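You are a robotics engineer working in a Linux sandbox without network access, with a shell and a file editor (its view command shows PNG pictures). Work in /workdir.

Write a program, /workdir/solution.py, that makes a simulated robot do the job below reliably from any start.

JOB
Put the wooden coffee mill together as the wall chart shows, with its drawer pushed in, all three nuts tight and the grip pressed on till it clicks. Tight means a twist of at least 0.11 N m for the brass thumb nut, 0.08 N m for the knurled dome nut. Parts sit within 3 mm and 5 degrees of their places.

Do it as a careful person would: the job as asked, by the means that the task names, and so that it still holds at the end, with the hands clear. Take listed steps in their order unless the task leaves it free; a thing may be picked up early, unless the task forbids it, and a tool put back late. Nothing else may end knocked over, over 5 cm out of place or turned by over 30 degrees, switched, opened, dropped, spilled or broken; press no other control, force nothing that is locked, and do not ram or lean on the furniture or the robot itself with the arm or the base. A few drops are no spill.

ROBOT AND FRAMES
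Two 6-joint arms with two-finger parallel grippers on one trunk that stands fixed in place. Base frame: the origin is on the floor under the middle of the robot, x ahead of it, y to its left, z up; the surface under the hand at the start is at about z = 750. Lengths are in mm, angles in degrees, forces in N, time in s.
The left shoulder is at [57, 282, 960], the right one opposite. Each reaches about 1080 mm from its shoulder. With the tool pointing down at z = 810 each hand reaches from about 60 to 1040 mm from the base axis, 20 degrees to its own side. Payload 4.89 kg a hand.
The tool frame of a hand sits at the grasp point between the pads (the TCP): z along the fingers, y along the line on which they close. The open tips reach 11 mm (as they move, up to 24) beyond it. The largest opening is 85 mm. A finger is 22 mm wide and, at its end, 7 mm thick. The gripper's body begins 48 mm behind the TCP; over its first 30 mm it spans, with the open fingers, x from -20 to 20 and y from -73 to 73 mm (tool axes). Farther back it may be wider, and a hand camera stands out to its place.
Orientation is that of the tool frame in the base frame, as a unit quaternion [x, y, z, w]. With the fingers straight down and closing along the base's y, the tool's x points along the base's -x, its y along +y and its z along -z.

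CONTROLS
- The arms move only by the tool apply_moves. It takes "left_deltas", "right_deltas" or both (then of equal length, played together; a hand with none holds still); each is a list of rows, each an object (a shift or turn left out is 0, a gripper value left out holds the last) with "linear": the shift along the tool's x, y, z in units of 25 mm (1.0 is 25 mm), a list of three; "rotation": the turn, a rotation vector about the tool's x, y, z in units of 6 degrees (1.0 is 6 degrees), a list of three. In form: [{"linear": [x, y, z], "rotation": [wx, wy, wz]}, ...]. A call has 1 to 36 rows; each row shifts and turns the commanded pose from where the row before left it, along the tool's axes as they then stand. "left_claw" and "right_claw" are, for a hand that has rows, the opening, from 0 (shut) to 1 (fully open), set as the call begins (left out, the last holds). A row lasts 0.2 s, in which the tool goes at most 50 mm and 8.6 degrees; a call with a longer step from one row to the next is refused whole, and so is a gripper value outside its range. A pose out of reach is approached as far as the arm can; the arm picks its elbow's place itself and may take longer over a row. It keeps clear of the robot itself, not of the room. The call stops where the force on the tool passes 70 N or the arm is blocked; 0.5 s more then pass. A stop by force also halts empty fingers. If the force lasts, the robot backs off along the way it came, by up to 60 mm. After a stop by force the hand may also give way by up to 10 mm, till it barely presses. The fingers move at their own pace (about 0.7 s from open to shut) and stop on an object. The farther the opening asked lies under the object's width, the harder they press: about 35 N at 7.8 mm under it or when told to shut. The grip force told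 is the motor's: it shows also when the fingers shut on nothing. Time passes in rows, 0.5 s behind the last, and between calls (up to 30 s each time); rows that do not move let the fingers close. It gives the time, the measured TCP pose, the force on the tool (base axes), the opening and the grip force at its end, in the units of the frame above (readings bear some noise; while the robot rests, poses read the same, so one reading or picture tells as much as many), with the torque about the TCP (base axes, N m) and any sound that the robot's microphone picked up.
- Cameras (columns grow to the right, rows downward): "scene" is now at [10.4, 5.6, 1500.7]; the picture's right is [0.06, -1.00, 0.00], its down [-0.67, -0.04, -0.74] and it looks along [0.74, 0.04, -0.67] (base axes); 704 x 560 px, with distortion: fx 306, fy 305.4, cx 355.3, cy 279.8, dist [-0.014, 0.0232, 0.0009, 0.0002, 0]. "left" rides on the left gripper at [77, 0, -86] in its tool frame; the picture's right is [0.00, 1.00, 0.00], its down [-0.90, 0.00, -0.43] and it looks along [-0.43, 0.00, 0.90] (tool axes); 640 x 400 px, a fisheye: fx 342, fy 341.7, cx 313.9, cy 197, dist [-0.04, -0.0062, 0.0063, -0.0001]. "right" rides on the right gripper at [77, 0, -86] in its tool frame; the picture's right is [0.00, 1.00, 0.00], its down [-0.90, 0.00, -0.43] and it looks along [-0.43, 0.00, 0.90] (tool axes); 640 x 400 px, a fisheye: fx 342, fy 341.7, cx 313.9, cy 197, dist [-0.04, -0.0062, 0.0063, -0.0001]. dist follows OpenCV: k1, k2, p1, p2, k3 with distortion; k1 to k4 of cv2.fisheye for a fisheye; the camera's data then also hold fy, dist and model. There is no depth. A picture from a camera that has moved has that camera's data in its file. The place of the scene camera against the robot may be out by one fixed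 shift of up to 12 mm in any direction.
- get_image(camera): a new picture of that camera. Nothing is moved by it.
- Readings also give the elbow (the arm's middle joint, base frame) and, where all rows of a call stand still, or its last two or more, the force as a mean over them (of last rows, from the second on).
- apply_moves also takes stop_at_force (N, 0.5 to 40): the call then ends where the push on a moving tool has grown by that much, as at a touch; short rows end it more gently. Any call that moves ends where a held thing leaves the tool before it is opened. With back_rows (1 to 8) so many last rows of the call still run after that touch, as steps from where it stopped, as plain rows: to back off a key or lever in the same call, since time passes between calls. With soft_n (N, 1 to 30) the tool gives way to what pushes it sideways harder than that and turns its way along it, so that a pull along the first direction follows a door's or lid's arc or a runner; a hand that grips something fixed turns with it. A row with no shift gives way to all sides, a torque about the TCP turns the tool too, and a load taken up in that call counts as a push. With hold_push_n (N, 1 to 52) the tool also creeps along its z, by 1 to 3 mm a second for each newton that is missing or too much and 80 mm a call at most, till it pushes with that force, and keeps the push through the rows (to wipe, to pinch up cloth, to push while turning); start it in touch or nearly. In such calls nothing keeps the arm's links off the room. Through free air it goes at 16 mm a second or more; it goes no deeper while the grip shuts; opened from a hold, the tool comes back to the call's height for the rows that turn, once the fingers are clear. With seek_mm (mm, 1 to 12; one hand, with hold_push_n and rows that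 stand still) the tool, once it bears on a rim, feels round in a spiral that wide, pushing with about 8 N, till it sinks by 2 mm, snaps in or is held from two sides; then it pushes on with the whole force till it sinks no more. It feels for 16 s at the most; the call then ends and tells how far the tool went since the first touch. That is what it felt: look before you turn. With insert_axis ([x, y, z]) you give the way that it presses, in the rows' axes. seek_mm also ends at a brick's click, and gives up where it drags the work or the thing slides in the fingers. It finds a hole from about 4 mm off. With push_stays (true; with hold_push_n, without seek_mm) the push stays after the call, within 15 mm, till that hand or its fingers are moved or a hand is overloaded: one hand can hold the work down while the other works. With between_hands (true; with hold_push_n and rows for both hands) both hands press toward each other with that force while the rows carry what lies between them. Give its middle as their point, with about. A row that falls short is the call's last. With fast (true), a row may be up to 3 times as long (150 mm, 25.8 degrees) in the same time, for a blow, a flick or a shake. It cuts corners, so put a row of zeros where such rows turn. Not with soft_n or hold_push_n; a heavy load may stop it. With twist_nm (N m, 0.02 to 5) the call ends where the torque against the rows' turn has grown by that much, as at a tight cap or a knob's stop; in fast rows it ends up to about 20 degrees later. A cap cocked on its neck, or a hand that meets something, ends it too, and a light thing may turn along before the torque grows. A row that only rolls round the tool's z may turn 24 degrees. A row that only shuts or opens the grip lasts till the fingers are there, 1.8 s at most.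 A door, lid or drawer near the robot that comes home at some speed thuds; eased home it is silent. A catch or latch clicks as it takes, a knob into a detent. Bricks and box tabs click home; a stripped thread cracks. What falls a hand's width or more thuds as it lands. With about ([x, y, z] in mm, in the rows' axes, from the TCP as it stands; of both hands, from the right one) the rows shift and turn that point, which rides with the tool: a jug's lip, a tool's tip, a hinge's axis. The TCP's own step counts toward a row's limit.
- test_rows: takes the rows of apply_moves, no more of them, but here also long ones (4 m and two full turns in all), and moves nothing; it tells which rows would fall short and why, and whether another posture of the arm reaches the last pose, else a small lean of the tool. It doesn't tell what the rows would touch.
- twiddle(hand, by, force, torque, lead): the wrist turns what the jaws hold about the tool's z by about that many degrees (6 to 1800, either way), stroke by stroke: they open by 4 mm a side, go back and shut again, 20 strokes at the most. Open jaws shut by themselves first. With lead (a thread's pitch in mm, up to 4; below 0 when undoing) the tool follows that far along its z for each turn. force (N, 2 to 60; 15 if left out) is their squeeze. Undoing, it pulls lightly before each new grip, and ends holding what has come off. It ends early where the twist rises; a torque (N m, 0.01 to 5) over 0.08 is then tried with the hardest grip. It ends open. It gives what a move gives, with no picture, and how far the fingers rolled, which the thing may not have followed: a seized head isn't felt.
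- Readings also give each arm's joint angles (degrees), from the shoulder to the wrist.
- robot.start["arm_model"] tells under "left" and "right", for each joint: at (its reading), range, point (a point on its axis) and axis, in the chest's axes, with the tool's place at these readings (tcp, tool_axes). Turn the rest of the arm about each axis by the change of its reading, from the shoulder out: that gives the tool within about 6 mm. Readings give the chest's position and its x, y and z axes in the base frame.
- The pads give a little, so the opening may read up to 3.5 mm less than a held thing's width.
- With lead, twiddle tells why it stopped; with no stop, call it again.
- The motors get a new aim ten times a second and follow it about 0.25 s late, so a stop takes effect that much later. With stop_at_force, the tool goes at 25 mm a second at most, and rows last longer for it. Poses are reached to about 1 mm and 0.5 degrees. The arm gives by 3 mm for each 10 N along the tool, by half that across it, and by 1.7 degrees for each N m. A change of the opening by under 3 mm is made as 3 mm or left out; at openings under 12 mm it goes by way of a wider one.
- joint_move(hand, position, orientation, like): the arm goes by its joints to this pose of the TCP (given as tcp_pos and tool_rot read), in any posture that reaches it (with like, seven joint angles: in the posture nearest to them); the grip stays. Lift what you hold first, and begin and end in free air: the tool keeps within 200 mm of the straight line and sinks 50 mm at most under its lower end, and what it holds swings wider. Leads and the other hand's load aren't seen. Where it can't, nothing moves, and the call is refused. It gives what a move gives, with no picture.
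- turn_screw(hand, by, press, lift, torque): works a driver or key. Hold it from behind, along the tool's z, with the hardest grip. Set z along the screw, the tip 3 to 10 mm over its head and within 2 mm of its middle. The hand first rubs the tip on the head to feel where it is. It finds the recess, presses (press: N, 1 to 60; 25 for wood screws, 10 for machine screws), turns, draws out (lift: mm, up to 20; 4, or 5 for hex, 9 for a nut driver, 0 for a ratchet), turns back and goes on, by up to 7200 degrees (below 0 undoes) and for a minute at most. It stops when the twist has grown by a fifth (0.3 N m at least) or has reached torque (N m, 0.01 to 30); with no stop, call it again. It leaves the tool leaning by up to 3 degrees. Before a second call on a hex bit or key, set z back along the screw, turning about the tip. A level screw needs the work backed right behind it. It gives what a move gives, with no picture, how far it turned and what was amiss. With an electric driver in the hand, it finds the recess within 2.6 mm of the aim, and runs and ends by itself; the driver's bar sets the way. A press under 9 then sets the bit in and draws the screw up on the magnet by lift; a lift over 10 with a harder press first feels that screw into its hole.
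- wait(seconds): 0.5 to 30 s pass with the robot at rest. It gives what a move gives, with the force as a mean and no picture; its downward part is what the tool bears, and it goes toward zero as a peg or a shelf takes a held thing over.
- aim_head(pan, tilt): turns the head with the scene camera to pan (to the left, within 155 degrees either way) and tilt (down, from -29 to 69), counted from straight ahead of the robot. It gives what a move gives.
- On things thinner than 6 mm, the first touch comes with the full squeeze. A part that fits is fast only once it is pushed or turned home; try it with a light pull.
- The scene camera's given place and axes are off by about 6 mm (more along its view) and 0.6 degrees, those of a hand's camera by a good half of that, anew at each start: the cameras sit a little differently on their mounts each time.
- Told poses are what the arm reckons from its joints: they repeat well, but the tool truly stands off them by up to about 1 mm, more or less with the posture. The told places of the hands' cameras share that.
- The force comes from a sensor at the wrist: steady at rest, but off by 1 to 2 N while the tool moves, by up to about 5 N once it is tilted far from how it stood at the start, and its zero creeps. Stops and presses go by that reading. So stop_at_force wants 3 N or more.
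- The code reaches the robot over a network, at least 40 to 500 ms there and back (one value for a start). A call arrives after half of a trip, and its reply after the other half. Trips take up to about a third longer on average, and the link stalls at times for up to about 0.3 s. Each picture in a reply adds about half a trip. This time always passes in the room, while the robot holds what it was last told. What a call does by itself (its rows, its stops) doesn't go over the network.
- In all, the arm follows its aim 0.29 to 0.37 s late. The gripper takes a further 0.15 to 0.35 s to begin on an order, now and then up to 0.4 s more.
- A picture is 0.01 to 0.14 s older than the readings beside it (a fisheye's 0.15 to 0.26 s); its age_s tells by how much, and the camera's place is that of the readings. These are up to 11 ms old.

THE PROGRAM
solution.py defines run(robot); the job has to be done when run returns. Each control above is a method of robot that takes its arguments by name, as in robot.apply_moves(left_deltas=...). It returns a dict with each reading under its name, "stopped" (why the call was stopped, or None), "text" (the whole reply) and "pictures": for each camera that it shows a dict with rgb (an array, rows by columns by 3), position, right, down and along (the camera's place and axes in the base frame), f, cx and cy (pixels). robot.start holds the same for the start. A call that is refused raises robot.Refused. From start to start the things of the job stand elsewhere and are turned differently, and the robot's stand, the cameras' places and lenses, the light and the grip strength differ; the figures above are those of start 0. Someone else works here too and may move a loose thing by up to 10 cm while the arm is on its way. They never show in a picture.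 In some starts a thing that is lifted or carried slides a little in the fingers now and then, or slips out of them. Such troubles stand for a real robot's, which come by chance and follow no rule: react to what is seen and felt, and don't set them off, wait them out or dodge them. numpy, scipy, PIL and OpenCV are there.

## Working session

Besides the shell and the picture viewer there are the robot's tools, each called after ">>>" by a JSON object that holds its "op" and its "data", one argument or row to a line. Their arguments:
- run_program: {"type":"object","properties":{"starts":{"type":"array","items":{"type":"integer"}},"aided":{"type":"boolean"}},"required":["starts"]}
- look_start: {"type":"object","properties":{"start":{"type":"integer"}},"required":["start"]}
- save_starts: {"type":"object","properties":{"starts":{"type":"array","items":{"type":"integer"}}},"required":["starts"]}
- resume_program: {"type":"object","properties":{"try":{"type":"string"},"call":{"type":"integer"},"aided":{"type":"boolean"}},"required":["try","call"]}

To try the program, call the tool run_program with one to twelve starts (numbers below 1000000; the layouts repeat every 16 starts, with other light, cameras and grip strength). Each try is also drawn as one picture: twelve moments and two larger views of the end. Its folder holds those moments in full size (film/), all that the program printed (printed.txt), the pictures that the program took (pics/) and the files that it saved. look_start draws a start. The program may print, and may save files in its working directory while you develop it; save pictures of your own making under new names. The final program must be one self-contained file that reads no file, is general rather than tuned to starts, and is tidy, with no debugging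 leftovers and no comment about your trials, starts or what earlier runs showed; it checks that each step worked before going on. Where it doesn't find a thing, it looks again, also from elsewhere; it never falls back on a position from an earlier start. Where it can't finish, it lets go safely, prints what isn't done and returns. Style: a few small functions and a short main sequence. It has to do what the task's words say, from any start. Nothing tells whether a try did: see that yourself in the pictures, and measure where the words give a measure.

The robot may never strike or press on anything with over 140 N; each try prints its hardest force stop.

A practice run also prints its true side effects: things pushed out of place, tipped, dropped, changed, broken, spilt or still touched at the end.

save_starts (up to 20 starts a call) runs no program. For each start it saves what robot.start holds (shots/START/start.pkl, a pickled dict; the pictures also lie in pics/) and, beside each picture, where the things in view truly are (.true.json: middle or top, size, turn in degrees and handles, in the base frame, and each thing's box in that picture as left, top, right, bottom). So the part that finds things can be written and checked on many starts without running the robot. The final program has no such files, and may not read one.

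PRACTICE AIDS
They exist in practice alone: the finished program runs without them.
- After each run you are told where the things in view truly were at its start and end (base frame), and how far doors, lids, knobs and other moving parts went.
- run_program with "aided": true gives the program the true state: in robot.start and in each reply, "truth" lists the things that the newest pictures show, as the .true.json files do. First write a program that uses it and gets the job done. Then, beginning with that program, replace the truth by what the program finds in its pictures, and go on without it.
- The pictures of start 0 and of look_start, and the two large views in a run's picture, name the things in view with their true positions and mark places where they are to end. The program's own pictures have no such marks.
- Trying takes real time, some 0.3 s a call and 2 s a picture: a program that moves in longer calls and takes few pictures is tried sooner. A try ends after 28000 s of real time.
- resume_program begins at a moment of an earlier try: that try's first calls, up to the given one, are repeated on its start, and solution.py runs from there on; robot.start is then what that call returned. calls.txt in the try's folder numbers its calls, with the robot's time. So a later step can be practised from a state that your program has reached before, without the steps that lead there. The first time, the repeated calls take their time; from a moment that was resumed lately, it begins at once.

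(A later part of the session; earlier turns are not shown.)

```bash
cd /workdir/dev; cat p9_job.py
```

```text
# ---------------------------------------------------------------- the steps of the job


def survey(bench):
    """Finds the mill, the trays and the parts."""
    views = [hand.look() for hand in bench.hands]
    travel(bench, bench.left, shift(480, 330, 1050) @ tool(0))
    for x, y in ((600, 0), (500, -120), (680, 60)):
        travel(bench, bench.right, shift(x, y, 1050) @ tool(0))
        views.append(bench.right.look())
        if bench.find_mill(views, (770, 0), 300):
            break
    else:
        raise Mishap('the mill is nowhere to be seen')
    bench.middle = shift(*bench.mill.pose[:3, 3])
    views = bench.first_views = tour(bench, 175)
    bench.find_mill(views, bench.mill.pose[:3, 3], 40)
    bench.trays = [find_tray(views[1]), find_tray(views[3])]
    if None in bench.trays:
        raise Mishap('a tray is nowhere to be seen')
    cells = bench.cells(bench.middle[:3, 3] - [45, 0, 0], 290, 2.5)
    by_ease = sorted(bench.parts, key=lambda part: (part.paint is STEEL, -part.shape.radius if part.width > 25 else 0))
    for need, lies in ((SURE, 1), (LIKELY, None)):
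        for part in by_ease:
            if part.pose is None:
                bench.find(part, views, cells[bench.laid_out(cells)], need, part.lies[:lies])


def workplace(bench):
    """Where the mill is best worked on: drawn out from between the trays."""
    left, right = (carry(T, shape.hull) for shape, T in bench.trays)
    x = min(bench.mill.pose[0, 3], min(left[:, 0].min(), right[:, 0].min()) - 22)
    place = shift(x, (left[:, 1].min() + right[:, 1].max()) / 2, TABLE)
    while max(hand.stretch(place @ shift(z=250) @ DOWN) for hand in bench.hands) > .95:
        place = shift(-10) @ place
    return place


def clear_lane(bench, part):
    """Moves a part off the table before the mill."""
    x, y, z = carry(inv(workplace(bench)), carry(part.pose, part.shape.middle))
    if x > -250 and abs(y) < 125 and not bench.on_tray(part.pose[None, :3, 3])[0]:
        move_aside(bench, part, (round(lean(part.pose) / 90) * 90, 0))


def draw_mill_out(bench, mill):
    """Slides the mill to the workplace by its top plate, one finger in the hole."""
    place = workplace(bench)
    hand = min(bench.hands, key=lambda hand: hand.stretch(mill.pose @ shift(z=160) @ DOWN))
    hold = shift(-39.5, 0, 73 + fingertip(41)) @ tool(-90 * hand.outward)
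    park(bench, bench.other(hand))
    for _ in range(3):
        travel(bench, hand, mill.pose @ shift(z=70) @ hold, 56)
        if bench.check_mill(hand, hand.look()):
            if norm((mill.pose - place)[:3, 3]) < 20:
                return
            hand.move(mill.pose @ shift(z=20) @ hold, pace=20)
            if not hand.move(mill.pose @ hold, pace=4, stop_at_force=6):
                raise Mishap('the fingers met something on the mill')
            hand.fingers(0)
            if abs(hand.gap - 40) < 5:
                hand.move(place @ hold, pace=10)
                moved = hand.pose @ inv(hold)
                mill.pose = shift(*moved[:2, 3], TABLE) @ turn(z=heading(moved[:3, 0]))
            hand.fingers(56)
    raise Mishap('the mill could not be drawn out')


def look_at_front(bench, hand):
    park(bench, bench.other(hand))
    travel(bench, hand, bench.mill.pose @ shift(-140, 0, 130) @ tool(0, 20))
    view = hand.look()
    bench.check_mill(hand, view)
    return view


def drawer_gap(bench, hand, drawer):
    """How far the drawer stands out of the mill."""
    view = look_at_front(bench, hand)
    home, others = bench.mill.pose @ drawer.seat, [(BODY, bench.mill.pose)]
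    T, _ = best_shift(DRAWER, home, [view], np.outer(np.arange(-120, 2), home[:3, 0]), 1, others)
    T, score = fit(DRAWER, T, [view], [3, 1, 1, 0, 2, 2], others=others)
    if score < LIKELY:
        drawer.pose, drawer.fitted = T, None
        raise Mishap('the drawer is not in the mill')
    drawer.fitted = inv(bench.mill.pose) @ T
    return (drawer.seat - drawer.fitted)[0, 3]


def carry_drawer_in(bench, drawer):
    """Carries the drawer half way into the mill, which the hand hides meanwhile; returns the hand.

    It fits closely, so its far end is set on the sill first and then laid against one wall, a corner ahead."""
    def far_end_at(x, y, z, yaw=0):
        return bench.mill.pose @ shift(x, y, z) @ turn(z=yaw) @ shift(-92.5) @ inv(hand.held)

    look_at_front(bench, bench.nearer_hand(drawer.pose))
    hand = fetch(bench, drawer, [bench.mill.pose @ shift(-106, 0, 12)])
    beside = np.clip((inv(bench.mill.pose) @ hand.pose @ hand.held)[1, 3], -150, 150)
    bring(bench, hand, far_end_at(-88, beside, 15), land=False)
    bring(bench, hand, far_end_at(-88, 3, 15))
    check_load(hand, hand.look())
    for place in ((-57.5, 3, 15), (-57.5, 3, 11.6), (-54, 3, 12.1, 6), (-54, -1.2, 12.1, 6), (-47, -1.2, 12.1), (-44, 0, 13)):
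        hand.move(far_end_at(*place), pace=3)
    for _ in range(4):
        hand.move(far_end_at(-2, 0, 13), pace=2, stop_at_force=3.5)
        if norm((hand.pose - far_end_at(-2, 0, 13))[:3, 3]) < 5:
            release(hand, 0)
            hand.move(shift(-25, 0, 50) @ hand.aim, pace=15)
            return hand
    hand.move(far_end_at(-88, 0, 13), pace=8)
    raise Mishap('the drawer caught on the mill')


def slide_drawer_in(bench, drawer):
    """Puts the drawer into the mill, if it is not there yet, and pushes it home with the fingertips.

    They rise as they push, to lift a front that has sagged."""
    def tips_at(x, z):
        return bench.mill.pose @ shift(x, 0, z) @ tool(0, 30) @ shift(z=-fingertip(0))

    hand = carry_drawer_in(bench, drawer) if drawer.fitted is None else bench.left
    for allowed in (1.8, 3, 3):
        gap = drawer_gap(bench, hand, drawer)
        if gap < allowed:
            return
        hand.move(tips_at(-104 - gap, 70), gap=0)
        hand.move(tips_at(-104 - gap, 19), pace=12)
        hand.move(tips_at(-86.5, 29), pace=3, stop_at_force=4)
        hand.move(shift(-15, 0, 30) @ hand.aim, pace=15, gap=OPEN)
    raise Mishap('the drawer does not go home')


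def set_on(bench, part, force=4):
    """Fetches a part and sets it on its seat; returns the hand, open round it."""
    hand = fetch(bench, part, bench.mill.pose @ shift(z=part.proud) @ part.seat @ part.twins)
    for _ in range(2):
        if (find_thread if part.pitch else lower)(hand, line_up(bench, hand), force):
            release(hand, 0)
            return hand
        hand.move(shift(z=15) @ hand.aim, pace=5)
    raise Mishap(f'the {part.name} does not go on')


def stack(bench, part):
    """Sets a part on, lifts the hand off and makes sure by a look that the part is down."""
    if part.fitted is None:
        hand = set_on(bench, part)
        rise = headroom(bench, part, bench.mill.pose @ part.seat) + part.shape.hull[:, 2].max() + 12
        hand.move(shift(z=rise) @ hand.aim, pace=15)
        if not on_seat(bench, hand, part) or part.fitted is None:
            raise Mishap(f'the {part.name} is not on its seat')


def over(bench, part, height, gap, yaw=0.):
    """The tool pose with the fingertips, that far apart, that high above a part's seat."""
    return shift(*carry(bench.mill.pose @ part.seat, [0, 0, height + fingertip(gap)])) @ tool(yaw)


def touch_top(bench, hand, part, yaw=0.):
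    """Sets the shut fingertips on a part; returns how far it stands above its seat."""
    top = over(bench, part, part.shape.hull[:, 2].max(), 0, yaw)
    travel(bench, hand, shift(z=22) @ top, 0)
    hand.move(shift(z=-7) @ top, pace=2, stop_at_force=4)
    return hand.pose[2, 3] - top[2, 3]


def turn_nut(bench, hand, nut, torque, rounds):
    """Turns a nut down its thread, by 1000 degrees a round; tells whether the twist has reached the torque."""
    travel(bench, hand, over(bench, nut, 36, nut.width), nut.width + 10)
    bench.check_mill(hand, hand.look())
    hand.move(over(bench, nut, 30, nut.width), pace=8)
    for _ in range(rounds):
        hand.move(over(bench, nut, 7.5, nut.width), pace=4, stop_at_force=5)
        report = hand.twiddle(by=1000, lead=nut.pitch, torque=torque)
        if 'hold nothing' in report:
            nut.pose = nut.fitted = None
            raise Mishap(f'the {nut.name} has come off')
        if 'torque asked' in report:
            return True
    return False


def check_nut(bench, hand, nut, tight):
    height = touch_top(bench, hand, nut)
    hand.move(shift(z=25) @ hand.aim, pace=10)
    if height > 3 or not tight:
        raise Mishap(f'the {nut.name} does not go down tight')


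def start_thumb_nut(bench, nut):
    """Runs a nut down to just above the bridge, which would tip if one end were tightened alone."""
    stack(bench, nut)
    turn_nut(bench, free_hand_at(bench, nut), nut, .15, 2)


def tighten_thumb_nut(bench, nut):
    stack(bench, nut)
    hand = free_hand_at(bench, nut)
    check_nut(bench, hand, nut, turn_nut(bench, hand, nut, .15, 4))


def free_hand_at(bench, part):
    """The hand on the side of a part's seat, with the other one out of its way."""
    hand = bench.nearer_hand(bench.mill.pose @ part.seat)
    park(bench, bench.other(hand))
    return hand


def screw_dome_nut_on(bench, nut):
    """The left hand stops the spindle from turning: it pinches the setting wheel towards the left thumb nut."""
    left, right = bench.hands
    pinch = shift(8, 22.3, 146) @ tool(0, 80) @ shift(z=-fingertip(74))
    stack(bench, nut)
    park(bench, left)
    travel(bench, right, over(bench, nut, 50, nut.width, 60), nut.width + 10)
    bench.check_mill(right, right.look())
    travel(bench, left, bench.mill.pose @ shift(-85) @ pinch, OPEN)
    try:
        left.move(bench.mill.pose @ pinch, pace=5, stop_at_force=5)
        left.fingers(0)
        if abs(left.gap - 72) > 5:
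            raise Mishap('the setting wheel could not be held')
        tight = turn_nut(bench, right, nut, .14, 5)
    finally:
        left.fingers(OPEN)
        left.move(bench.mill.pose @ shift(-85) @ pinch, pace=15)
    check_nut(bench, right, nut, tight)


def find_crank(bench, hand, crank):
    """Looks down on the crank, which turns freely with the spindle; returns its heading on the mill."""
    nut, grip = bench.parts[-2:]
    travel(bench, hand, bench.mill.pose @ shift(10, -40, 260) @ tool(90), OPEN)
    view = hand.look()
    bench.check_mill(hand, view)
    shape = Shape(*CRANK.pieces, Lathe(DOME_NUT.pieces[0].outline, shift(z=9)),
                  *[Lathe(GRIP.pieces[0].outline, shift(68, 0, 5.7))] * (grip.fitted is not None))
    hub, others = bench.mill.pose @ shift(z=crank.seat[2, 3]), bench.things(crank, nut, grip)
    T = max((best_shift(shape, hub @ turn(z=a), [view], np.zeros((1, 3)), 2, others) for a in range(-180, 180, 2)),
            key=lambda one: one[1])[0]
    T, score = fit(shape, T, [view], [1.5, 1.5, .5, 1, 1, 4], pivot=np.zeros(3), others=others)
    if score < LIKELY:
        raise Mishap('the crank does not show on the mill')
    crank.fitted = inv(bench.mill.pose) @ T
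    grip.seat = crank.fitted @ shift(68, 0, 8.7)
    return heading(crank.fitted[:3, 0])


def point_crank(bench):
    """Turns the spindle by the dome nut until the crank points to the right, as on the chart."""
    hand, (crank, nut) = bench.right, bench.parts[-3:-1]
    park(bench, bench.left)
    for allowed in (1.5, 1.5, 2, 3, 4):
        off = wrap(-90 - find_crank(bench, hand, crank))
        if abs(off) < allowed:
            return
        hand.move(over(bench, nut, 40, nut.width, 20 - off / 2), gap=nut.width + 10)
        hand.move(over(bench, nut, 4, nut.width, 20 - off / 2), pace=5, stop_at_force=5)
        hand.fingers(0)
        hand.move(over(bench, nut, 4, nut.width, 20 + off / 2), pace=4)
        hand.fingers(nut.width + 10)
    raise Mishap('the crank does not point to the right')


def press_grip_on(bench, grip):
    """Sets the grip on the crank's pin and presses on its top, harder and harder, till it snaps in."""
    def snapped():
        return 'snap' in bench.left.heard + bench.right.heard

    if grip.fitted is None:
        point_crank(bench)
        bench.left.heard = bench.right.heard = ''
        set_on(bench, grip, 12)
    hand = free_hand_at(bench, grip)
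    there = abs(touch_top(bench, hand, grip, 45)) < 4.5
    for push in (15, 22, 30, 40, 52):
        if there and not snapped():
            hand.move(*[hand.aim] * 10, hold_push_n=push)
    hand.move(shift(z=25) @ hand.aim, pace=10)
    grip.fitted = grip.seat if there and snapped() else None
    point_crank(bench)
    if grip.fitted is None:
        raise Mishap('the grip has not clicked on')


def free_hands(bench):
    """Sets down what a hand still holds, and lifts the hands off the work."""
    for hand in bench.hands:
        if hand.load:
            put_aside(bench, hand, round(lean(hand.pose @ hand.held) / 90) * 90)
        elif hand.gap < 60:
            hand.fingers(hand.gap + 9)


def persist(bench, step, part):
    """Does a step, trying again after a mishap."""
    for tries in range(6):
        try:
            if tries:
                free_hands(bench)
            if part is not bench.mill and part.fitted is None and (tries or part.pose is None):
                look_for(bench, part)
            return step(bench, part)
        except Mishap as mishap:
            print('Mishap:', mishap)
    raise Mishap(f'giving up on the {part.name}')


def run(robot):
    bench = Bench(robot)
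    drawer, spindle, ring, hopper, bridge, left_nut, right_nut, spacer, wheel, crank, dome_nut, grip = bench.parts
    steps = [*[(clear_lane, part) for part in bench.parts], (draw_mill_out, bench.mill), (slide_drawer_in, drawer),
             (stack, spindle), (stack, ring), (stack, hopper), (stack, bridge),
             (start_thumb_nut, left_nut), (start_thumb_nut, right_nut),
             (tighten_thumb_nut, right_nut), (tighten_thumb_nut, left_nut),
             (stack, spacer), (stack, wheel), (stack, crank), (screw_dome_nut_on, dome_nut),
             (press_grip_on, grip), (slide_drawer_in, drawer)]
    try:
        survey(bench)
        for step, part in steps:
            persist(bench, step, part)
        print('The coffee mill is put together.')
    except (Mishap, robot.Refused) as trouble:
        print('Not done:', trouble)
    with suppress(Mishap, robot.Refused):
        free_hands(bench)
        for hand in bench.hands:
            travel(bench, hand, hand.home, OPEN)
```

```bash
cd /workdir/dev; cat p8_moves.py
```

```text
# ---------------------------------------------------------------- moving parts about


def travel(bench, hand, goal, gap=None, land=True):
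    """Takes an empty hand up, across above everything on the way and, with land, down to the goal."""
    route = np.linspace(hand.aim[:2, 3], goal[:2, 3], 20)
    clear = 12 + max([TABLE + 50] + [carry(T, shape.hull)[:, 2].max() for shape, T in bench.things()
                                     if norm(route - carry(T, shape.middle)[:2], axis=1).min() < shape.radius + 90])
    lowest = np.vstack([grid([-11, 11], [0], [24]), grid([-42, 100], [0], [-76])])
    up, over = (hand.within_reach(shift(z=max(0, clear - carry(T, lowest)[:, 2].min())) @ T) for T in (hand.aim, goal))
    for leg, claw in [(up, None), (over, gap)] + [(goal, None)] * land:
        if (claw is not None or not np.allclose(leg, hand.aim, atol=.02)) and not hand.move(leg, pace=35, gap=claw):
            raise Mishap(f'the {hand.side} hand did not get to its place')


def bring(bench, hand, goal, land=True):
    """Carries the load across, no higher than need be, so that it never has far to fall."""
    path, corner = np.array([hand.aim, *between(hand.aim, goal, 10)]), (hand.aim + goal)[:2, 3] / 2 - 350
    heights = cv2.dilate(relief(bench.things(), corner).clip(TABLE + 30), np.ones((51, 51))) + 22
    points = np.vstack([hand_points(hand.load), carry(hand.held, hand.load.shape.hull)])
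    safe = path[:, 2, 3] + sunk(points, path, [heights, strange_ground(bench, corner)], corner).max(0)
    way = [hand.within_reach(shift(z=safe[max(0, k - 3):k + 4].max() - path[k, 2, 3]) @ path[k])
           for k in [*range(0, len(path) - 1, 3), len(path) - 1]]
    if not hand.move(*way, *[goal] * land, pace=32):
        raise Mishap(f'the {hand.side} hand did not get to its place')


def park(bench, hand):
    """Takes a hand out of the way, to where its camera sees the mill."""
    goal = shift(*bench.mill.pose[:3, 3]) @ turn(z=-55 * hand.outward) @ shift(-260, 0, 230) @ tool(0, 38)
    if norm((goal - hand.aim)[:3, 3]) > 20:
        travel(bench, hand, goal, OPEN)


def on_seat(bench, hand, part):
    """Tells whether a part shows on or over its seat, and counts it as fitted if it is down."""
    view, shape = hand.look(), part.shape
    bench.check_mill(hand, view)
    seat, others = bench.mill.pose @ part.seat, bench.things(part)
    T, _ = best_shift(shape, seat, [view], np.outer(np.arange(part.snug + 4), Z), 1, others)
    part.pose, score = fit(shape, T, [view], [1, 1, 2, 3, 3, 0 if part.round else 5], others=others)
    core = carry(part.pose, shape.core)
    hidden = np.any([other.hides(carry(inv(T), core), carry(inv(T), view.eye)) for other, T in others], 0)
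    there = not hidden.all() and score * paint_share(view, view.painted(part.paint), core[~hidden]) > .17
    height = (carry(part.pose, shape.hull) - carry(seat, shape.hull))[:, 2].max()
    part.fitted = part.seat if there and height < max(part.proud + 6, .7 * part.snug) else None
    return there


def take(bench, hand, part, targets):
    """Picks a part up so that it can be set down at one of the targets; tells whether there is a way to."""
    for looks in range(4):
        grasp, cost = plan_grasp(bench, hand, part, targets)
        if cost > TOO_HARD:
            return False
        top = carry(part.pose, part.shape.hull)[:, 2].max() - carry(grasp, [0, 0, fingertip(part.width)])[2]
        hover = shift(z=top + 28) @ grasp
        if looks == 3 or looks and norm((hover - hand.aim)[:3, 3]) < 15 and norm(rotvec(inv(hover) @ hand.aim)) < 32:
            break
        park(bench, bench.other(hand))
        travel(bench, hand, hover, opening(part))
        cells, on_mill = bench.cells(carry(part.pose, part.shape.middle), 8, 1.5), part.pose[2, 3] > TABLE + 48
        if not (on_seat(bench, hand, part) if on_mill else bench.find(part, [hand.look()], cells, LIKELY, hunches=[part.pose])):
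            raise Mishap(f'the {part.name} is not where it was')
    hand.move(shift(z=top + 12) @ grasp, pace=15)
    if not hand.move(grasp, pace=4, stop_at_force=5) and hand.pose[2, 3] > grasp[2, 3] + 1.5:
        bench.bumps.append((mirrored(finger_boxes(hand.gap)[:1]), hand.pose))
        raise Mishap(f'the fingers met something beside the {part.name}')
    hand.fingers(0)
    if abs(hand.gap - part.width) > 3.5:
        raise Mishap(f'the fingers did not get the {part.name}')
    hand.load, hand.held = part, inv(hand.pose) @ part.pose
    part.pose, part.fitted, bench.bumps = None, None, []
    if not hand.move(shift(z=20) @ hand.aim, pace=5, stop_at_force=7):
        release(hand, 0)
        raise Mishap(f'the {part.name} is stuck')
    return True


def check_load(hand, view):
    """Corrects the load's pose in the hand by a view; tells whether it has stayed put, rather than sagged or swung."""
    shape, T, give = hand.load.shape, hand.pose @ hand.held, [1, .5, 1, .3, 1, .3]
    near, score = fit(shape, T, [view], give, hand.pose)
    sags, pads = np.outer(np.arange(-16, -2), Z), hand.pose @ shift(z=15)
    far = max((best_shift(shape, nudge(T, [0, 0, 0, 0, a, 0], pads), [view], sags, 1) for a in span(8, 4)),
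              key=lambda one: one[1])[0]
    far, far_score = fit(shape, far, [view], give, hand.pose)
    slid = far_score > score + .09 and carry(near, shape.middle)[2] - carry(far, shape.middle)[2] > 2
    hand.held = inv(hand.pose) @ (far if slid else near)
    return not slid


def headroom(bench, part, T):
    """How far above the pose T a part has to be to clear all that is under it."""
    corner = T[:2, 3] - 350
    under = relief([(part.shape, T)], corner) > TABLE
    return relief(bench.things(part), corner)[under].max() - carry(T, part.shape.hull)[:, 2].min()


def handiest(bench, hand, targets):
    """The index of the target at which the load is best set down."""
    cost = hindrance(bench, hand, hand.load, targets @ inv(hand.held))
    if cost.min() > 4 * TOO_HARD:
        raise Mishap(f'the {hand.load.name} cannot be set down as it is held')
    return cost.argmin()


def line_up(bench, hand):
    """Brings the load just over its seat in steps, looking at it and at the mill; returns the tool pose that seats it."""
    part = hand.load
    for _ in range(4):
        seats = part.seat @ part.twins
        seat = seats[handiest(bench, hand, bench.mill.pose @ shift(z=part.proud) @ seats)]
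        bring(bench, hand, bench.mill.pose @ seat @ inv(hand.held), land=False)
        for height in (headroom(bench, part, bench.mill.pose @ seat) + 10, part.snug + 6, part.snug + 2.5):
            view = hand.look()
            if not check_load(hand, view) & bench.check_mill(hand, view):
                break
            goal = bench.mill.pose @ seat @ inv(hand.held)
            if not hand.move(shift(z=height) @ goal, pace=4, stop_at_force=6):
                break
        else:
            return goal
    raise Mishap(f'the {part.name} could not be lined up')


def probe(hand, goal, offsets, force):
    """Lowers the load at one offset from the goal after the other; yields how far above the goal it comes to rest."""
    above = hand.aim
    for x, y in offsets:
        if not np.allclose(hand.aim, shift(x, y) @ above):
            hand.move(shift(z=above[2, 3] - hand.aim[2, 3]) @ hand.aim, shift(x, y) @ above, pace=5)
        hand.move(shift(x, y, -3) @ goal, pace=1.5, stop_at_force=force)
        yield hand.pose[2, 3] - goal[2, 3]


def all_round(radius, count):
    return [radius * turn(z=360 * k / count)[:2, 0] for k in range(count)]


def lower(hand, goal, force):
    """Lowers the load to the goal; where it catches, it is tried all round and at last felt in. Tells whether it is down."""
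    if any(height < 5.5 for height in probe(hand, goal, [(0, 0), *all_round(1.2, 5), (0, 0)], force)):
        return True
    hand.move(hand.aim, hold_push_n=9, seek_mm=3, insert_axis=(-hand.aim[2, :3]).tolist())
    return hand.pose[2, 3] < goal[2, 3] + 5.5 and check_load(hand, hand.look())


def find_thread(hand, goal, force):
    """A nut sinks only a little onto its thread, so it is first set down off centre for comparison."""
    heights = []
    for height in probe(hand, goal, [5 * goal[:2, 1], (0, 0), *all_round(1.7, 6), *all_round(3.2, 11)], force):
        if heights and height < np.median(heights) - .7:
            return True
        heights.append(height)
    return False


def release(hand, rise):
    hand.fingers(opening(hand.give_up_load()))
    if rise:
        hand.move(shift(z=rise) @ hand.aim, pace=15)


def rests_aside(bench, hand, part, tilt):
    spot = bench.free_spot(hand, part)
    rests = part.resting(tilt)
    return spot @ (rests[0] @ part.twins if part.round and tilt == 0 else np.array(rests + [T @ turn(z=180) for T in rests] * part.round))


def put_aside(bench, hand, tilt):
    """Sets the load down on a free spot."""
    targets = rests_aside(bench, hand, hand.load, tilt)
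    target = targets[handiest(bench, hand, targets)]
    bring(bench, hand, shift(z=15) @ target @ inv(hand.held))
    check_load(hand, hand.look())
    hand.move(shift(z=-4) @ target @ inv(hand.held), pace=3, stop_at_force=4)
    part = hand.load
    release(hand, 35)
    part.pose = target


def move_aside(bench, part, tilts):
    """Moves a part to a free spot, at the first of the tilts that can be had."""
    hand = bench.nearer_hand(part.pose)
    for tilt in tilts:
        if take(bench, hand, part, rests_aside(bench, hand, part, tilt)):
            return put_aside(bench, hand, tilt)
    raise Mishap(f'there is no way to take the {part.name}')


def fetch(bench, part, targets):
    """Takes a part for one of the targets, by way of a free spot if it lies badly; returns the hand."""
    for _ in range(3):
        hand = bench.nearer_hand(part.pose)
        if take(bench, hand, part, targets):
            return hand
        move_aside(bench, part, (0, 90))
    raise Mishap(f'the {part.name} could not be turned the right way up')


def tour(bench, height):
    """Views of the trays and the table before them."""
    views = []
    for hand in bench.hands:
        park(bench, bench.other(hand))
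        for x, y in ((-170, 110), (-50, 177)):
            travel(bench, hand, shift(x, y * hand.outward, height) @ bench.middle @ tool(0), OPEN)
            views.append(hand.look())
    return views


def look_for(bench, part):
    """Searches round the place where a part was last, and then the whole table."""
    views = []
    if part.pose is not None:
        last, hand = part.pose[:3, 3], bench.nearer_hand(part.pose)
        park(bench, bench.other(hand))
        if part.snug and part.seat is not None and norm((bench.mill.pose @ part.seat)[:2, 3] - last[:2]) < 15:
            travel(bench, hand, bench.mill.pose @ shift(*part.seat[:3, 3] + [0, 0, 70]) @ tool(0), OPEN, land=False)
            if on_seat(bench, hand, part):
                return
        for x in (-60, -150):
            travel(bench, hand, hand.within_reach(shift(last[0] + x, last[1], TABLE + 180) @ tool(0)), OPEN, land=False)
            views.append(hand.look())
            if bench.find(part, views, bench.cells(last, 130, 2.5), SURE):
                return
    if not bench.find(part, views + tour(bench, 220), bench.cells(bench.middle[:3, 3] - [80, 0, 0], 340, 2.5), LIKELY):
        raise Mishap(f'the {part.name} is nowhere to be seen')
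```

```bash
cd /workdir/dev; cat p5_search.py p6_bench.py p7_plan.py
```

```text
# ---------------------------------------------------------------- finding things


def paint_share(view, paint, points):
    """The mean likeness of the points (..., n, 3) that show, marked down where few of them do."""
    like = view.pick(paint, points)
    return np.nansum(like, -1) / np.maximum(np.isfinite(like).sum(-1), .6 * points.shape[-2])


def sweep(shape, view, paint, cells, rests):
    """Tries the resting poses on all the cells; yields the best guess of each tile and pose, with its merit."""
    slack = 2 if shape.radius < 45 else 3
    about = cv2.blur(np.nan_to_num(paint), (int(shape.radius),) * 2)
    cells = cells[view.pick(about, cells + carry(rests[0], shape.middle)) > .1]
    tiles = (cells[:, :2] // 50) @ [1, 1000]
    for tile in np.unique(tiles):
        for T in rests:
            here = cells[tiles == tile]
            share = paint_share(view, paint, here[:, None] + carry(T, shape.core[:20]))
            here, share = here[share > .4], share[share > .4]
            if len(here):
                points, _, normals = view.outline(shape, shift(*here.mean(0)) @ T, step=2 + shape.radius / 10)
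                if len(points) > 12:
                    uv = view.project(carry(T, points) + here[:, None])
                    merit = (view.support(uv, normals, slack) - .4 * view.support(uv, normals[:, ::-1] * [1, -1], slack)) * share ** .5
                    yield merit.max(), shift(*here[merit.argmax()]) @ T


def standing_out(view, paint, shape, T):
    """How well a shape is filled with its paint and set off from calm surroundings in the picture."""
    cover, free = view.cover([(shape, T)]), np.isfinite(paint)
    inside = (cover > 0) & free
    around = (cv2.dilate(cover, np.ones((21, 21))) > cv2.dilate(cover, np.ones((7, 7)))) & free
    if min(inside.sum(), around.sum()) < 30:
        return 0.
    calm = 1 - np.max([edges[around] for edges in view.edginess], 0).mean()
    tones, beside = (view.tone[where][::1 + where.sum() // 150] for where in (inside, around))
    off = tones[:, None] - beside
    alike = abs(off.mean(2)) + 4 * norm(off - off.mean(2, keepdims=True), axis=2) < .07
    distinct = 1 - np.minimum(alike.mean(1) * 6, 1).mean()
    return paint_share(view, paint, carry(T, shape.core)) * calm * (.2 + .8 * distinct) * min(1, 1.3 * inside.sum() / cover.sum())


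def judge(part, T, views, paints, others):
    """Fits a guess to the two views that show it best; returns the pose and a score from 0 to 1."""
    shape, core, scores = part.shape, carry(T, part.shape.core), []
    worth = {view: np.isfinite(view.pick(paints[view], core)).mean() / norm(view.eye - core[0]) for view in views}
    best = [view for view in sorted(views, key=worth.get)[-2:] if worth[view] >= .6 * max(worth.values())]
    give = np.array(part.give(T))
    T = best_place(shape, T, best, 3 + shape.radius / 25, span(give[5], 150 / shape.radius), others)
    for view in best:
        T, score = fit(shape, T, [view], give, others=others)
        scores.append(score * standing_out(view, paints[view], shape, T) ** .5)
    return T, np.mean(scores)


def search(part, views, cells, others, rests, hunches=()):
    """Looks for a part on the cells; returns (pose, score from 0 to 1)s, the likeliest first."""
    paints, tries = {view: view.painted(part.paint, others) for view in views}, [(T, 1.15) for T in hunches]
    for view in views:
        guesses = sorted(sweep(part.shape, view, paints[view], cells, rests), key=lambda guess: -guess[0])
        tries += [(T, 1) for merit, T in guesses[:4] if merit > .6 * guesses[0][0]]
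    found = [(T, score * trust) for guess, trust in tries for T, score in [judge(part, guess, views, paints, others)]]
    return sorted(found + [(None, 0.)], key=lambda one: -one[1])


def find_tray(view):
    """The green tray in front of a camera, as its shape and pose."""
    cells = grid(span(250, 1), span(250, 1), [RIM - 2]) + [view.eye[0] + 130, view.eye[1], 0]
    green = (view.pick(view.painted(GREEN), cells) > .5).reshape(501, 501).astype(np.uint8)
    green = cv2.morphologyEx(cv2.morphologyEx(green, cv2.MORPH_OPEN, np.ones((3, 3))), cv2.MORPH_CLOSE, np.ones((13, 13)))
    blobs = cv2.findContours(green.T.copy(), cv2.RETR_EXTERNAL, cv2.CHAIN_APPROX_SIMPLE)[0]
    for blob in sorted(blobs, key=cv2.contourArea)[-1:]:
        middle, size, angle = cv2.minAreaRect(blob)
        if min(size) > 100:
            x, y = np.array(size) / 2
            rims = [Box([s * (x - 3.5), -y, 0], [s * x, y, RIM - TABLE]) for s in (-1, 1)]
            rims += [Box([-x, s * (y - 3.5), 0], [x, s * y, RIM - TABLE]) for s in (-1, 1)]
            return Shape(Box([-x, -y, 0], [x, y, TRAY - TABLE]), *rims), shift(*(cells[0, :2] + middle), TABLE) @ turn(z=angle)

# ---------------------------------------------------------------- what stands where

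SURE, LIKELY = .4, .25


class Bench:
    """The hands and all that is known of the table. Fitted parts go with the mill."""

    def __init__(self, robot):
        self.hands = self.left, self.right = Hand(robot, 'left'), Hand(robot, 'right')
        self.mill, self.parts = Part('body', BODY, WOOD, twins=[0]), mill_parts()
        self.trays, self.bumps, self.first_views, self.middle = [], [], [], None

    def things(self, *but):
        """The (shape, pose)s of the mill and of the parts that are not in a hand."""
        found = [(part, part.pose if part.fitted is None else self.mill.pose @ part.fitted)
                 for part in (self.mill, *self.parts)]
        return [(part.shape, T) for part, T in found if T is not None and part not in but]

    def on_tray(self, points):
        inside = np.zeros(len(points), bool)
        for shape, T in self.trays:
            inside |= (abs(carry(inv(T), points)[:, :2]) < shape.hull.max(0)[:2]).all(1)
        return inside

    def known_ground(self, points):
        """Which points lie on, between or before the trays, where no stray things stand."""
        (left, _), (right, _) = corners = [(carry(T, shape.hull), T) for shape, T in self.trays]
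        far = np.where(points[..., 1] > left[:, 1].min(), left[:, 0].max(), right[:, 0].max())
        front = min(left[:, 0].min(), right[:, 0].min())
        within = (points[..., 1] < left[:, 1].max()) & (points[..., 1] > right[:, 1].min()) & (points[..., 0] < far)
        return within | (points[..., 0] < front - 10)

    def laid_out(self, points):
        """Which points lie where the parts are laid out: on the trays, or on the table before the mill."""
        ahead = points[:, 0] - self.middle[0, 3]
        return self.on_tray(points) | self.known_ground(points) & (ahead < -65) & (ahead > -240) & (abs(points[:, 1] - self.middle[1, 3]) < 290)

    def cells(self, centre, half, step):
        """Points on the ground round a centre."""
        points = grid(span(half, step), span(half, step), [TABLE]) + [*centre[:2], 0]
        points[self.on_tray(points), 2] = TRAY
        return points

    def nearer_hand(self, T):
        return self.left if T[1, 3] > self.mill.pose[1, 3] else self.right

    def other(self, hand):
        return self.right if hand is self.left else self.left

    def find_mill(self, views, centre, half, yaws=span(30, 7.5), others=()):
        rests = [turn(z=yaw) for yaw in yaws]
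        T, score = search(self.mill, views, grid(span(half, 5), span(half, 5), [TABLE]) + [*centre[:2], 0], others, rests)[0]
        if score > LIKELY:
            self.mill.pose = T
        return score > LIKELY

    def refit_mill(self, view, others):
        """The mill's pose in a view, where it was or pushed a little way from there, and a score from 0 to 1."""
        give = [3, 3, 0, 0, 0, 3]
        T, score = fit(BODY, self.mill.pose, [view], give, others=others)
        if score < .55:
            pushed = fit(BODY, best_place(BODY, self.mill.pose, [view], 24, span(8, 2), others), [view], give, others=others)
            if pushed[1] > score + .1:
                return pushed
        return T, score

    def check_mill(self, hand, view):
        """Corrects the mill's pose by a view of this hand; tells whether it stood where it was thought to."""
        load = [(hand.load.shape, hand.pose @ hand.held)] if hand.load else []
        was, others = self.mill.pose, self.things(self.mill) + load
        T, score = self.refit_mill(view, others)
        if score < SURE:
            second = self.other(hand).look()
            T, score = self.refit_mill(second, others)
            T = was if norm((T - was)[:3, 3]) < 4 else T
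        if score >= SURE:
            self.mill.pose = T
        elif not self.find_mill([view, second], was[:3, 3], 130, heading(was[:3, 0]) + span(45, 7.5), load):
            raise Mishap('the mill is not where it was')
        return norm((self.mill.pose - was)[:3, 3]) < 6

    def find(self, part, views, cells, need, lies=None, hunches=()):
        """Looks for a loose part, passing over look-alikes that have been there from the beginning."""
        rests = [T for lie in lies or part.lies for T in part.resting(*lie)]
        found = search(part, views, cells, self.things(part), rests, hunches)[:3]
        T, score = max(((T, score - (score > need and self.fixture(part, T))) for T, score in found), key=lambda one: one[1])
        if score > need:
            part.pose = T
        return score > need

    def fixture(self, part, T):
        """How well a pose away from where the parts were laid out fits the first views, too."""
        if self.laid_out(carry(T, [part.shape.middle]))[0]:
            return 0.
        return judge(part, T, self.first_views, {view: view.painted(part.paint) for view in self.first_views}, [])[1]

    def free_spot(self, hand, part):
        """A bare place before the tray on this hand's side, well away from other things."""
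        shape, T = self.trays[hand is self.right]
        spots = grid(span(40, 20), span(80, 20), [TABLE]) + [carry(T, shape.hull)[:, 0].min() - 100, T[1, 3] + 60 * hand.outward, 0]
        patches = spots[:, None] + grid(span(40, 5), span(40, 5), [0])
        bare = np.fmax.reduce([view.pick(view.painted(BARE), patches) for view in self.first_views])
        room = np.min([norm(spots - carry(T, shape.middle), axis=1) - shape.radius for shape, T in self.things(part)], 0)
        merit = 20 * (bare > .3).mean(1) + np.minimum(room, 80) / 20 - norm(spots - spots.mean(0), axis=1) / 200
        return shift(*spots[merit.argmax()])

# ---------------------------------------------------------------- choosing how to hold a part

TOO_HARD = 60


def opening(part):
    return min(OPEN, part.width + 9)


def hand_points(part):
    """Points on those faces of the hand that can point down, as it opens and shuts on a part."""
    inner, outer, tip = part.width / 2, opening(part) / 2, fingertip(part.width)
    boxes = [([-11, inner, tip - 20], [11, outer + 7.5, tip], 4), ([-13, inner, tip - 40], [13, outer + 14, tip - 18], 6),
             ([-20, inner, -60], [20, outer + 34, tip - 38], 7), ([-20, 0, -78], [20, min(73, outer + 45), -48], 6),
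             ([-42, 0, -160], [42, 45, -78], 14), ([20, 0, -120], [100, 22, -76], 8), ([-60, 0, -300], [60, 70, -160], 35)]
    found = []
    for lo, hi, step in boxes:
        points = grid(*[np.linspace(a, b, int((b - a) / step) + 2) for a, b in zip(lo, hi)])
        found.append(points[(points[:, 0] == lo[0]) | (points[:, 0] == hi[0]) | (points[:, 2] == hi[2])])
    return np.vstack(found + [points * [1, -1, 1] for points in found])


def relief(things, corner):
    """How high the things stand, on a millimetre grid that begins at the corner."""
    heights = np.full((700, 700), TABLE, np.float32)
    hulls = [carry(T, piece.hull) for shape, T in things for piece in shape.pieces]
    for hull in sorted(hulls, key=lambda hull: hull[:, 2].max()):
        cv2.fillConvexPoly(heights, cv2.convexHull((hull[:, :2] - corner).round().astype(np.int32)), hull[:, 2].max())
    return heights


def strange_ground(bench, corner):
    """A relief that stands in for the stray things beside and behind the trays."""
    unknown = ~bench.known_ground(grid(np.arange(700), np.arange(700)) + corner).reshape(700, 700).T
    return cv2.erode(unknown.astype(np.uint8), np.ones((21, 21))) * (TABLE + 100)


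def sunk(points, poses, layers, corner):
    """How deep the points lie in each of the reliefs, at each of the poses."""
    placed = points @ poses[:, :3, :3].transpose(0, 2, 1) + poses[:, None, :3, 3]
    cell = np.clip(placed[..., :2] - corner + .5, 0, 699).astype(int) @ [1, 700]
    return np.array([(layer.ravel()[cell] - placed[..., 2]).max(1) for layer in layers])


def hindrance(bench, hand, part, poses):
    """What speaks against coming straight down to each of the tool poses with this part."""
    flat = poses.reshape(-1, 4, 4)
    yaw, leaning = wrap(heading(flat[:, :3, 1].T) - 90), np.degrees(np.arccos(np.clip(-flat[:, 2, 2], -1, 1)))
    cost = leaning / 25 + np.maximum(leaning - 45, 0) / 8 + abs(yaw + 45 * hand.outward) / 200 + 30 * flat[:, 2, 1] ** 2
    stretch, gaze = hand.stretch(shift(z=70) @ flat), flat[:, 2, :3] @ hand.mount[:3, 2]
    cost += 100 * np.maximum(stretch - .95, 0) + 12 * np.maximum(gaze + .45, 0)
    cost[(stretch > .99) | (abs(yaw) > 140) | (leaning > 68) | (abs(flat[:, 2, 1]) > .52)] = np.inf
    corner, points = flat[0, :2, 3] - 350, hand_points(part)
    heights = relief(bench.things(part) + bench.trays + bench.bumps, corner)
    layers = [cv2.dilate(heights, cv2.getStructuringElement(cv2.MORPH_ELLIPSE, (2 * wide + 1,) * 2)) + up
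              for wide, up in ((1, .5), (2, 1), (4, 1.5), (8, 2.5))] + [strange_ground(bench, corner)]
    for some in np.array_split(np.flatnonzero(np.isfinite(cost)), 30):
        cost[some] += [200, 10, 3, 1, 8] @ np.clip(sunk(points, flat[some], layers, corner) / 1.5, 0, 1)
    return cost.reshape(poses.shape[:-2])


def holds(part):
    """Tool poses in a part's frame that grasp it, and how poor a grasp each one is."""
    (low, high), tip = part.band, fingertip(part.width)
    yaws, tilts = (0, 180)[:1 + (len(part.twins) < 2)], (0, 15, -15, 25, -25, 35, -35, 45, -45, 60, -60, 90, -90, 135, -135)
    found, cost = [], []
    for (x, y), yaw, tilt, aside, deep in product(part.spots, yaws, tilts, (0, -6, 6), np.arange(-4, (high - low) / 2 + 6, 1.2)):
        hold = shift(x, y, (low + high) / 2) @ tool(yaw, tilt) @ shift(aside, 0, deep - tip)
        touch = carry(inv(hold), grid([x], [y], np.linspace(low, high, 20)))
        overlap = (high - low) * np.clip(np.minimum(11 - abs(touch[:, 0]), tip - touch[:, 2]) / 6, 0, 1).mean()
        if overlap > .7:
            found.append(hold)
            cost.append(10 / overlap + abs(aside) / 4 + deep / 30 + (abs(x) > 30))
    return np.array(found), np.array(cost)


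def level(part):
    """A part's pose; a round one is spun about its axis till its y axis is level."""
    T = part.pose
    return shift(*T[:3, 3]) @ turn(z=heading(T[:3, 2]) * (1 < lean(T) < 179)) @ turn(y=lean(T)) if part.round else T


def plan_grasp(bench, hand, part, targets):
    """The best tool pose to take a part in, so that it can be set down at one of the targets, and its cost."""
    grips, cost = holds(part)
    picks = level(part) @ part.twins[:, None] @ grips
    cost = cost + hindrance(bench, hand, part, picks) + (2 - picks[..., :3, 1] @ hand.aim[:3, 1]) / 4
    usable = np.flatnonzero(cost.min(0) < TOO_HARD)
    if not len(usable):
        return None, np.inf
    puts = hindrance(bench, hand, part, np.array(targets)[:, None] @ grips[usable])
    picks, cost = picks[:, usable], cost[:, usable] + puts.min(0)
    return picks.reshape(-1, 4, 4)[cost.argmin()], cost.min()
```

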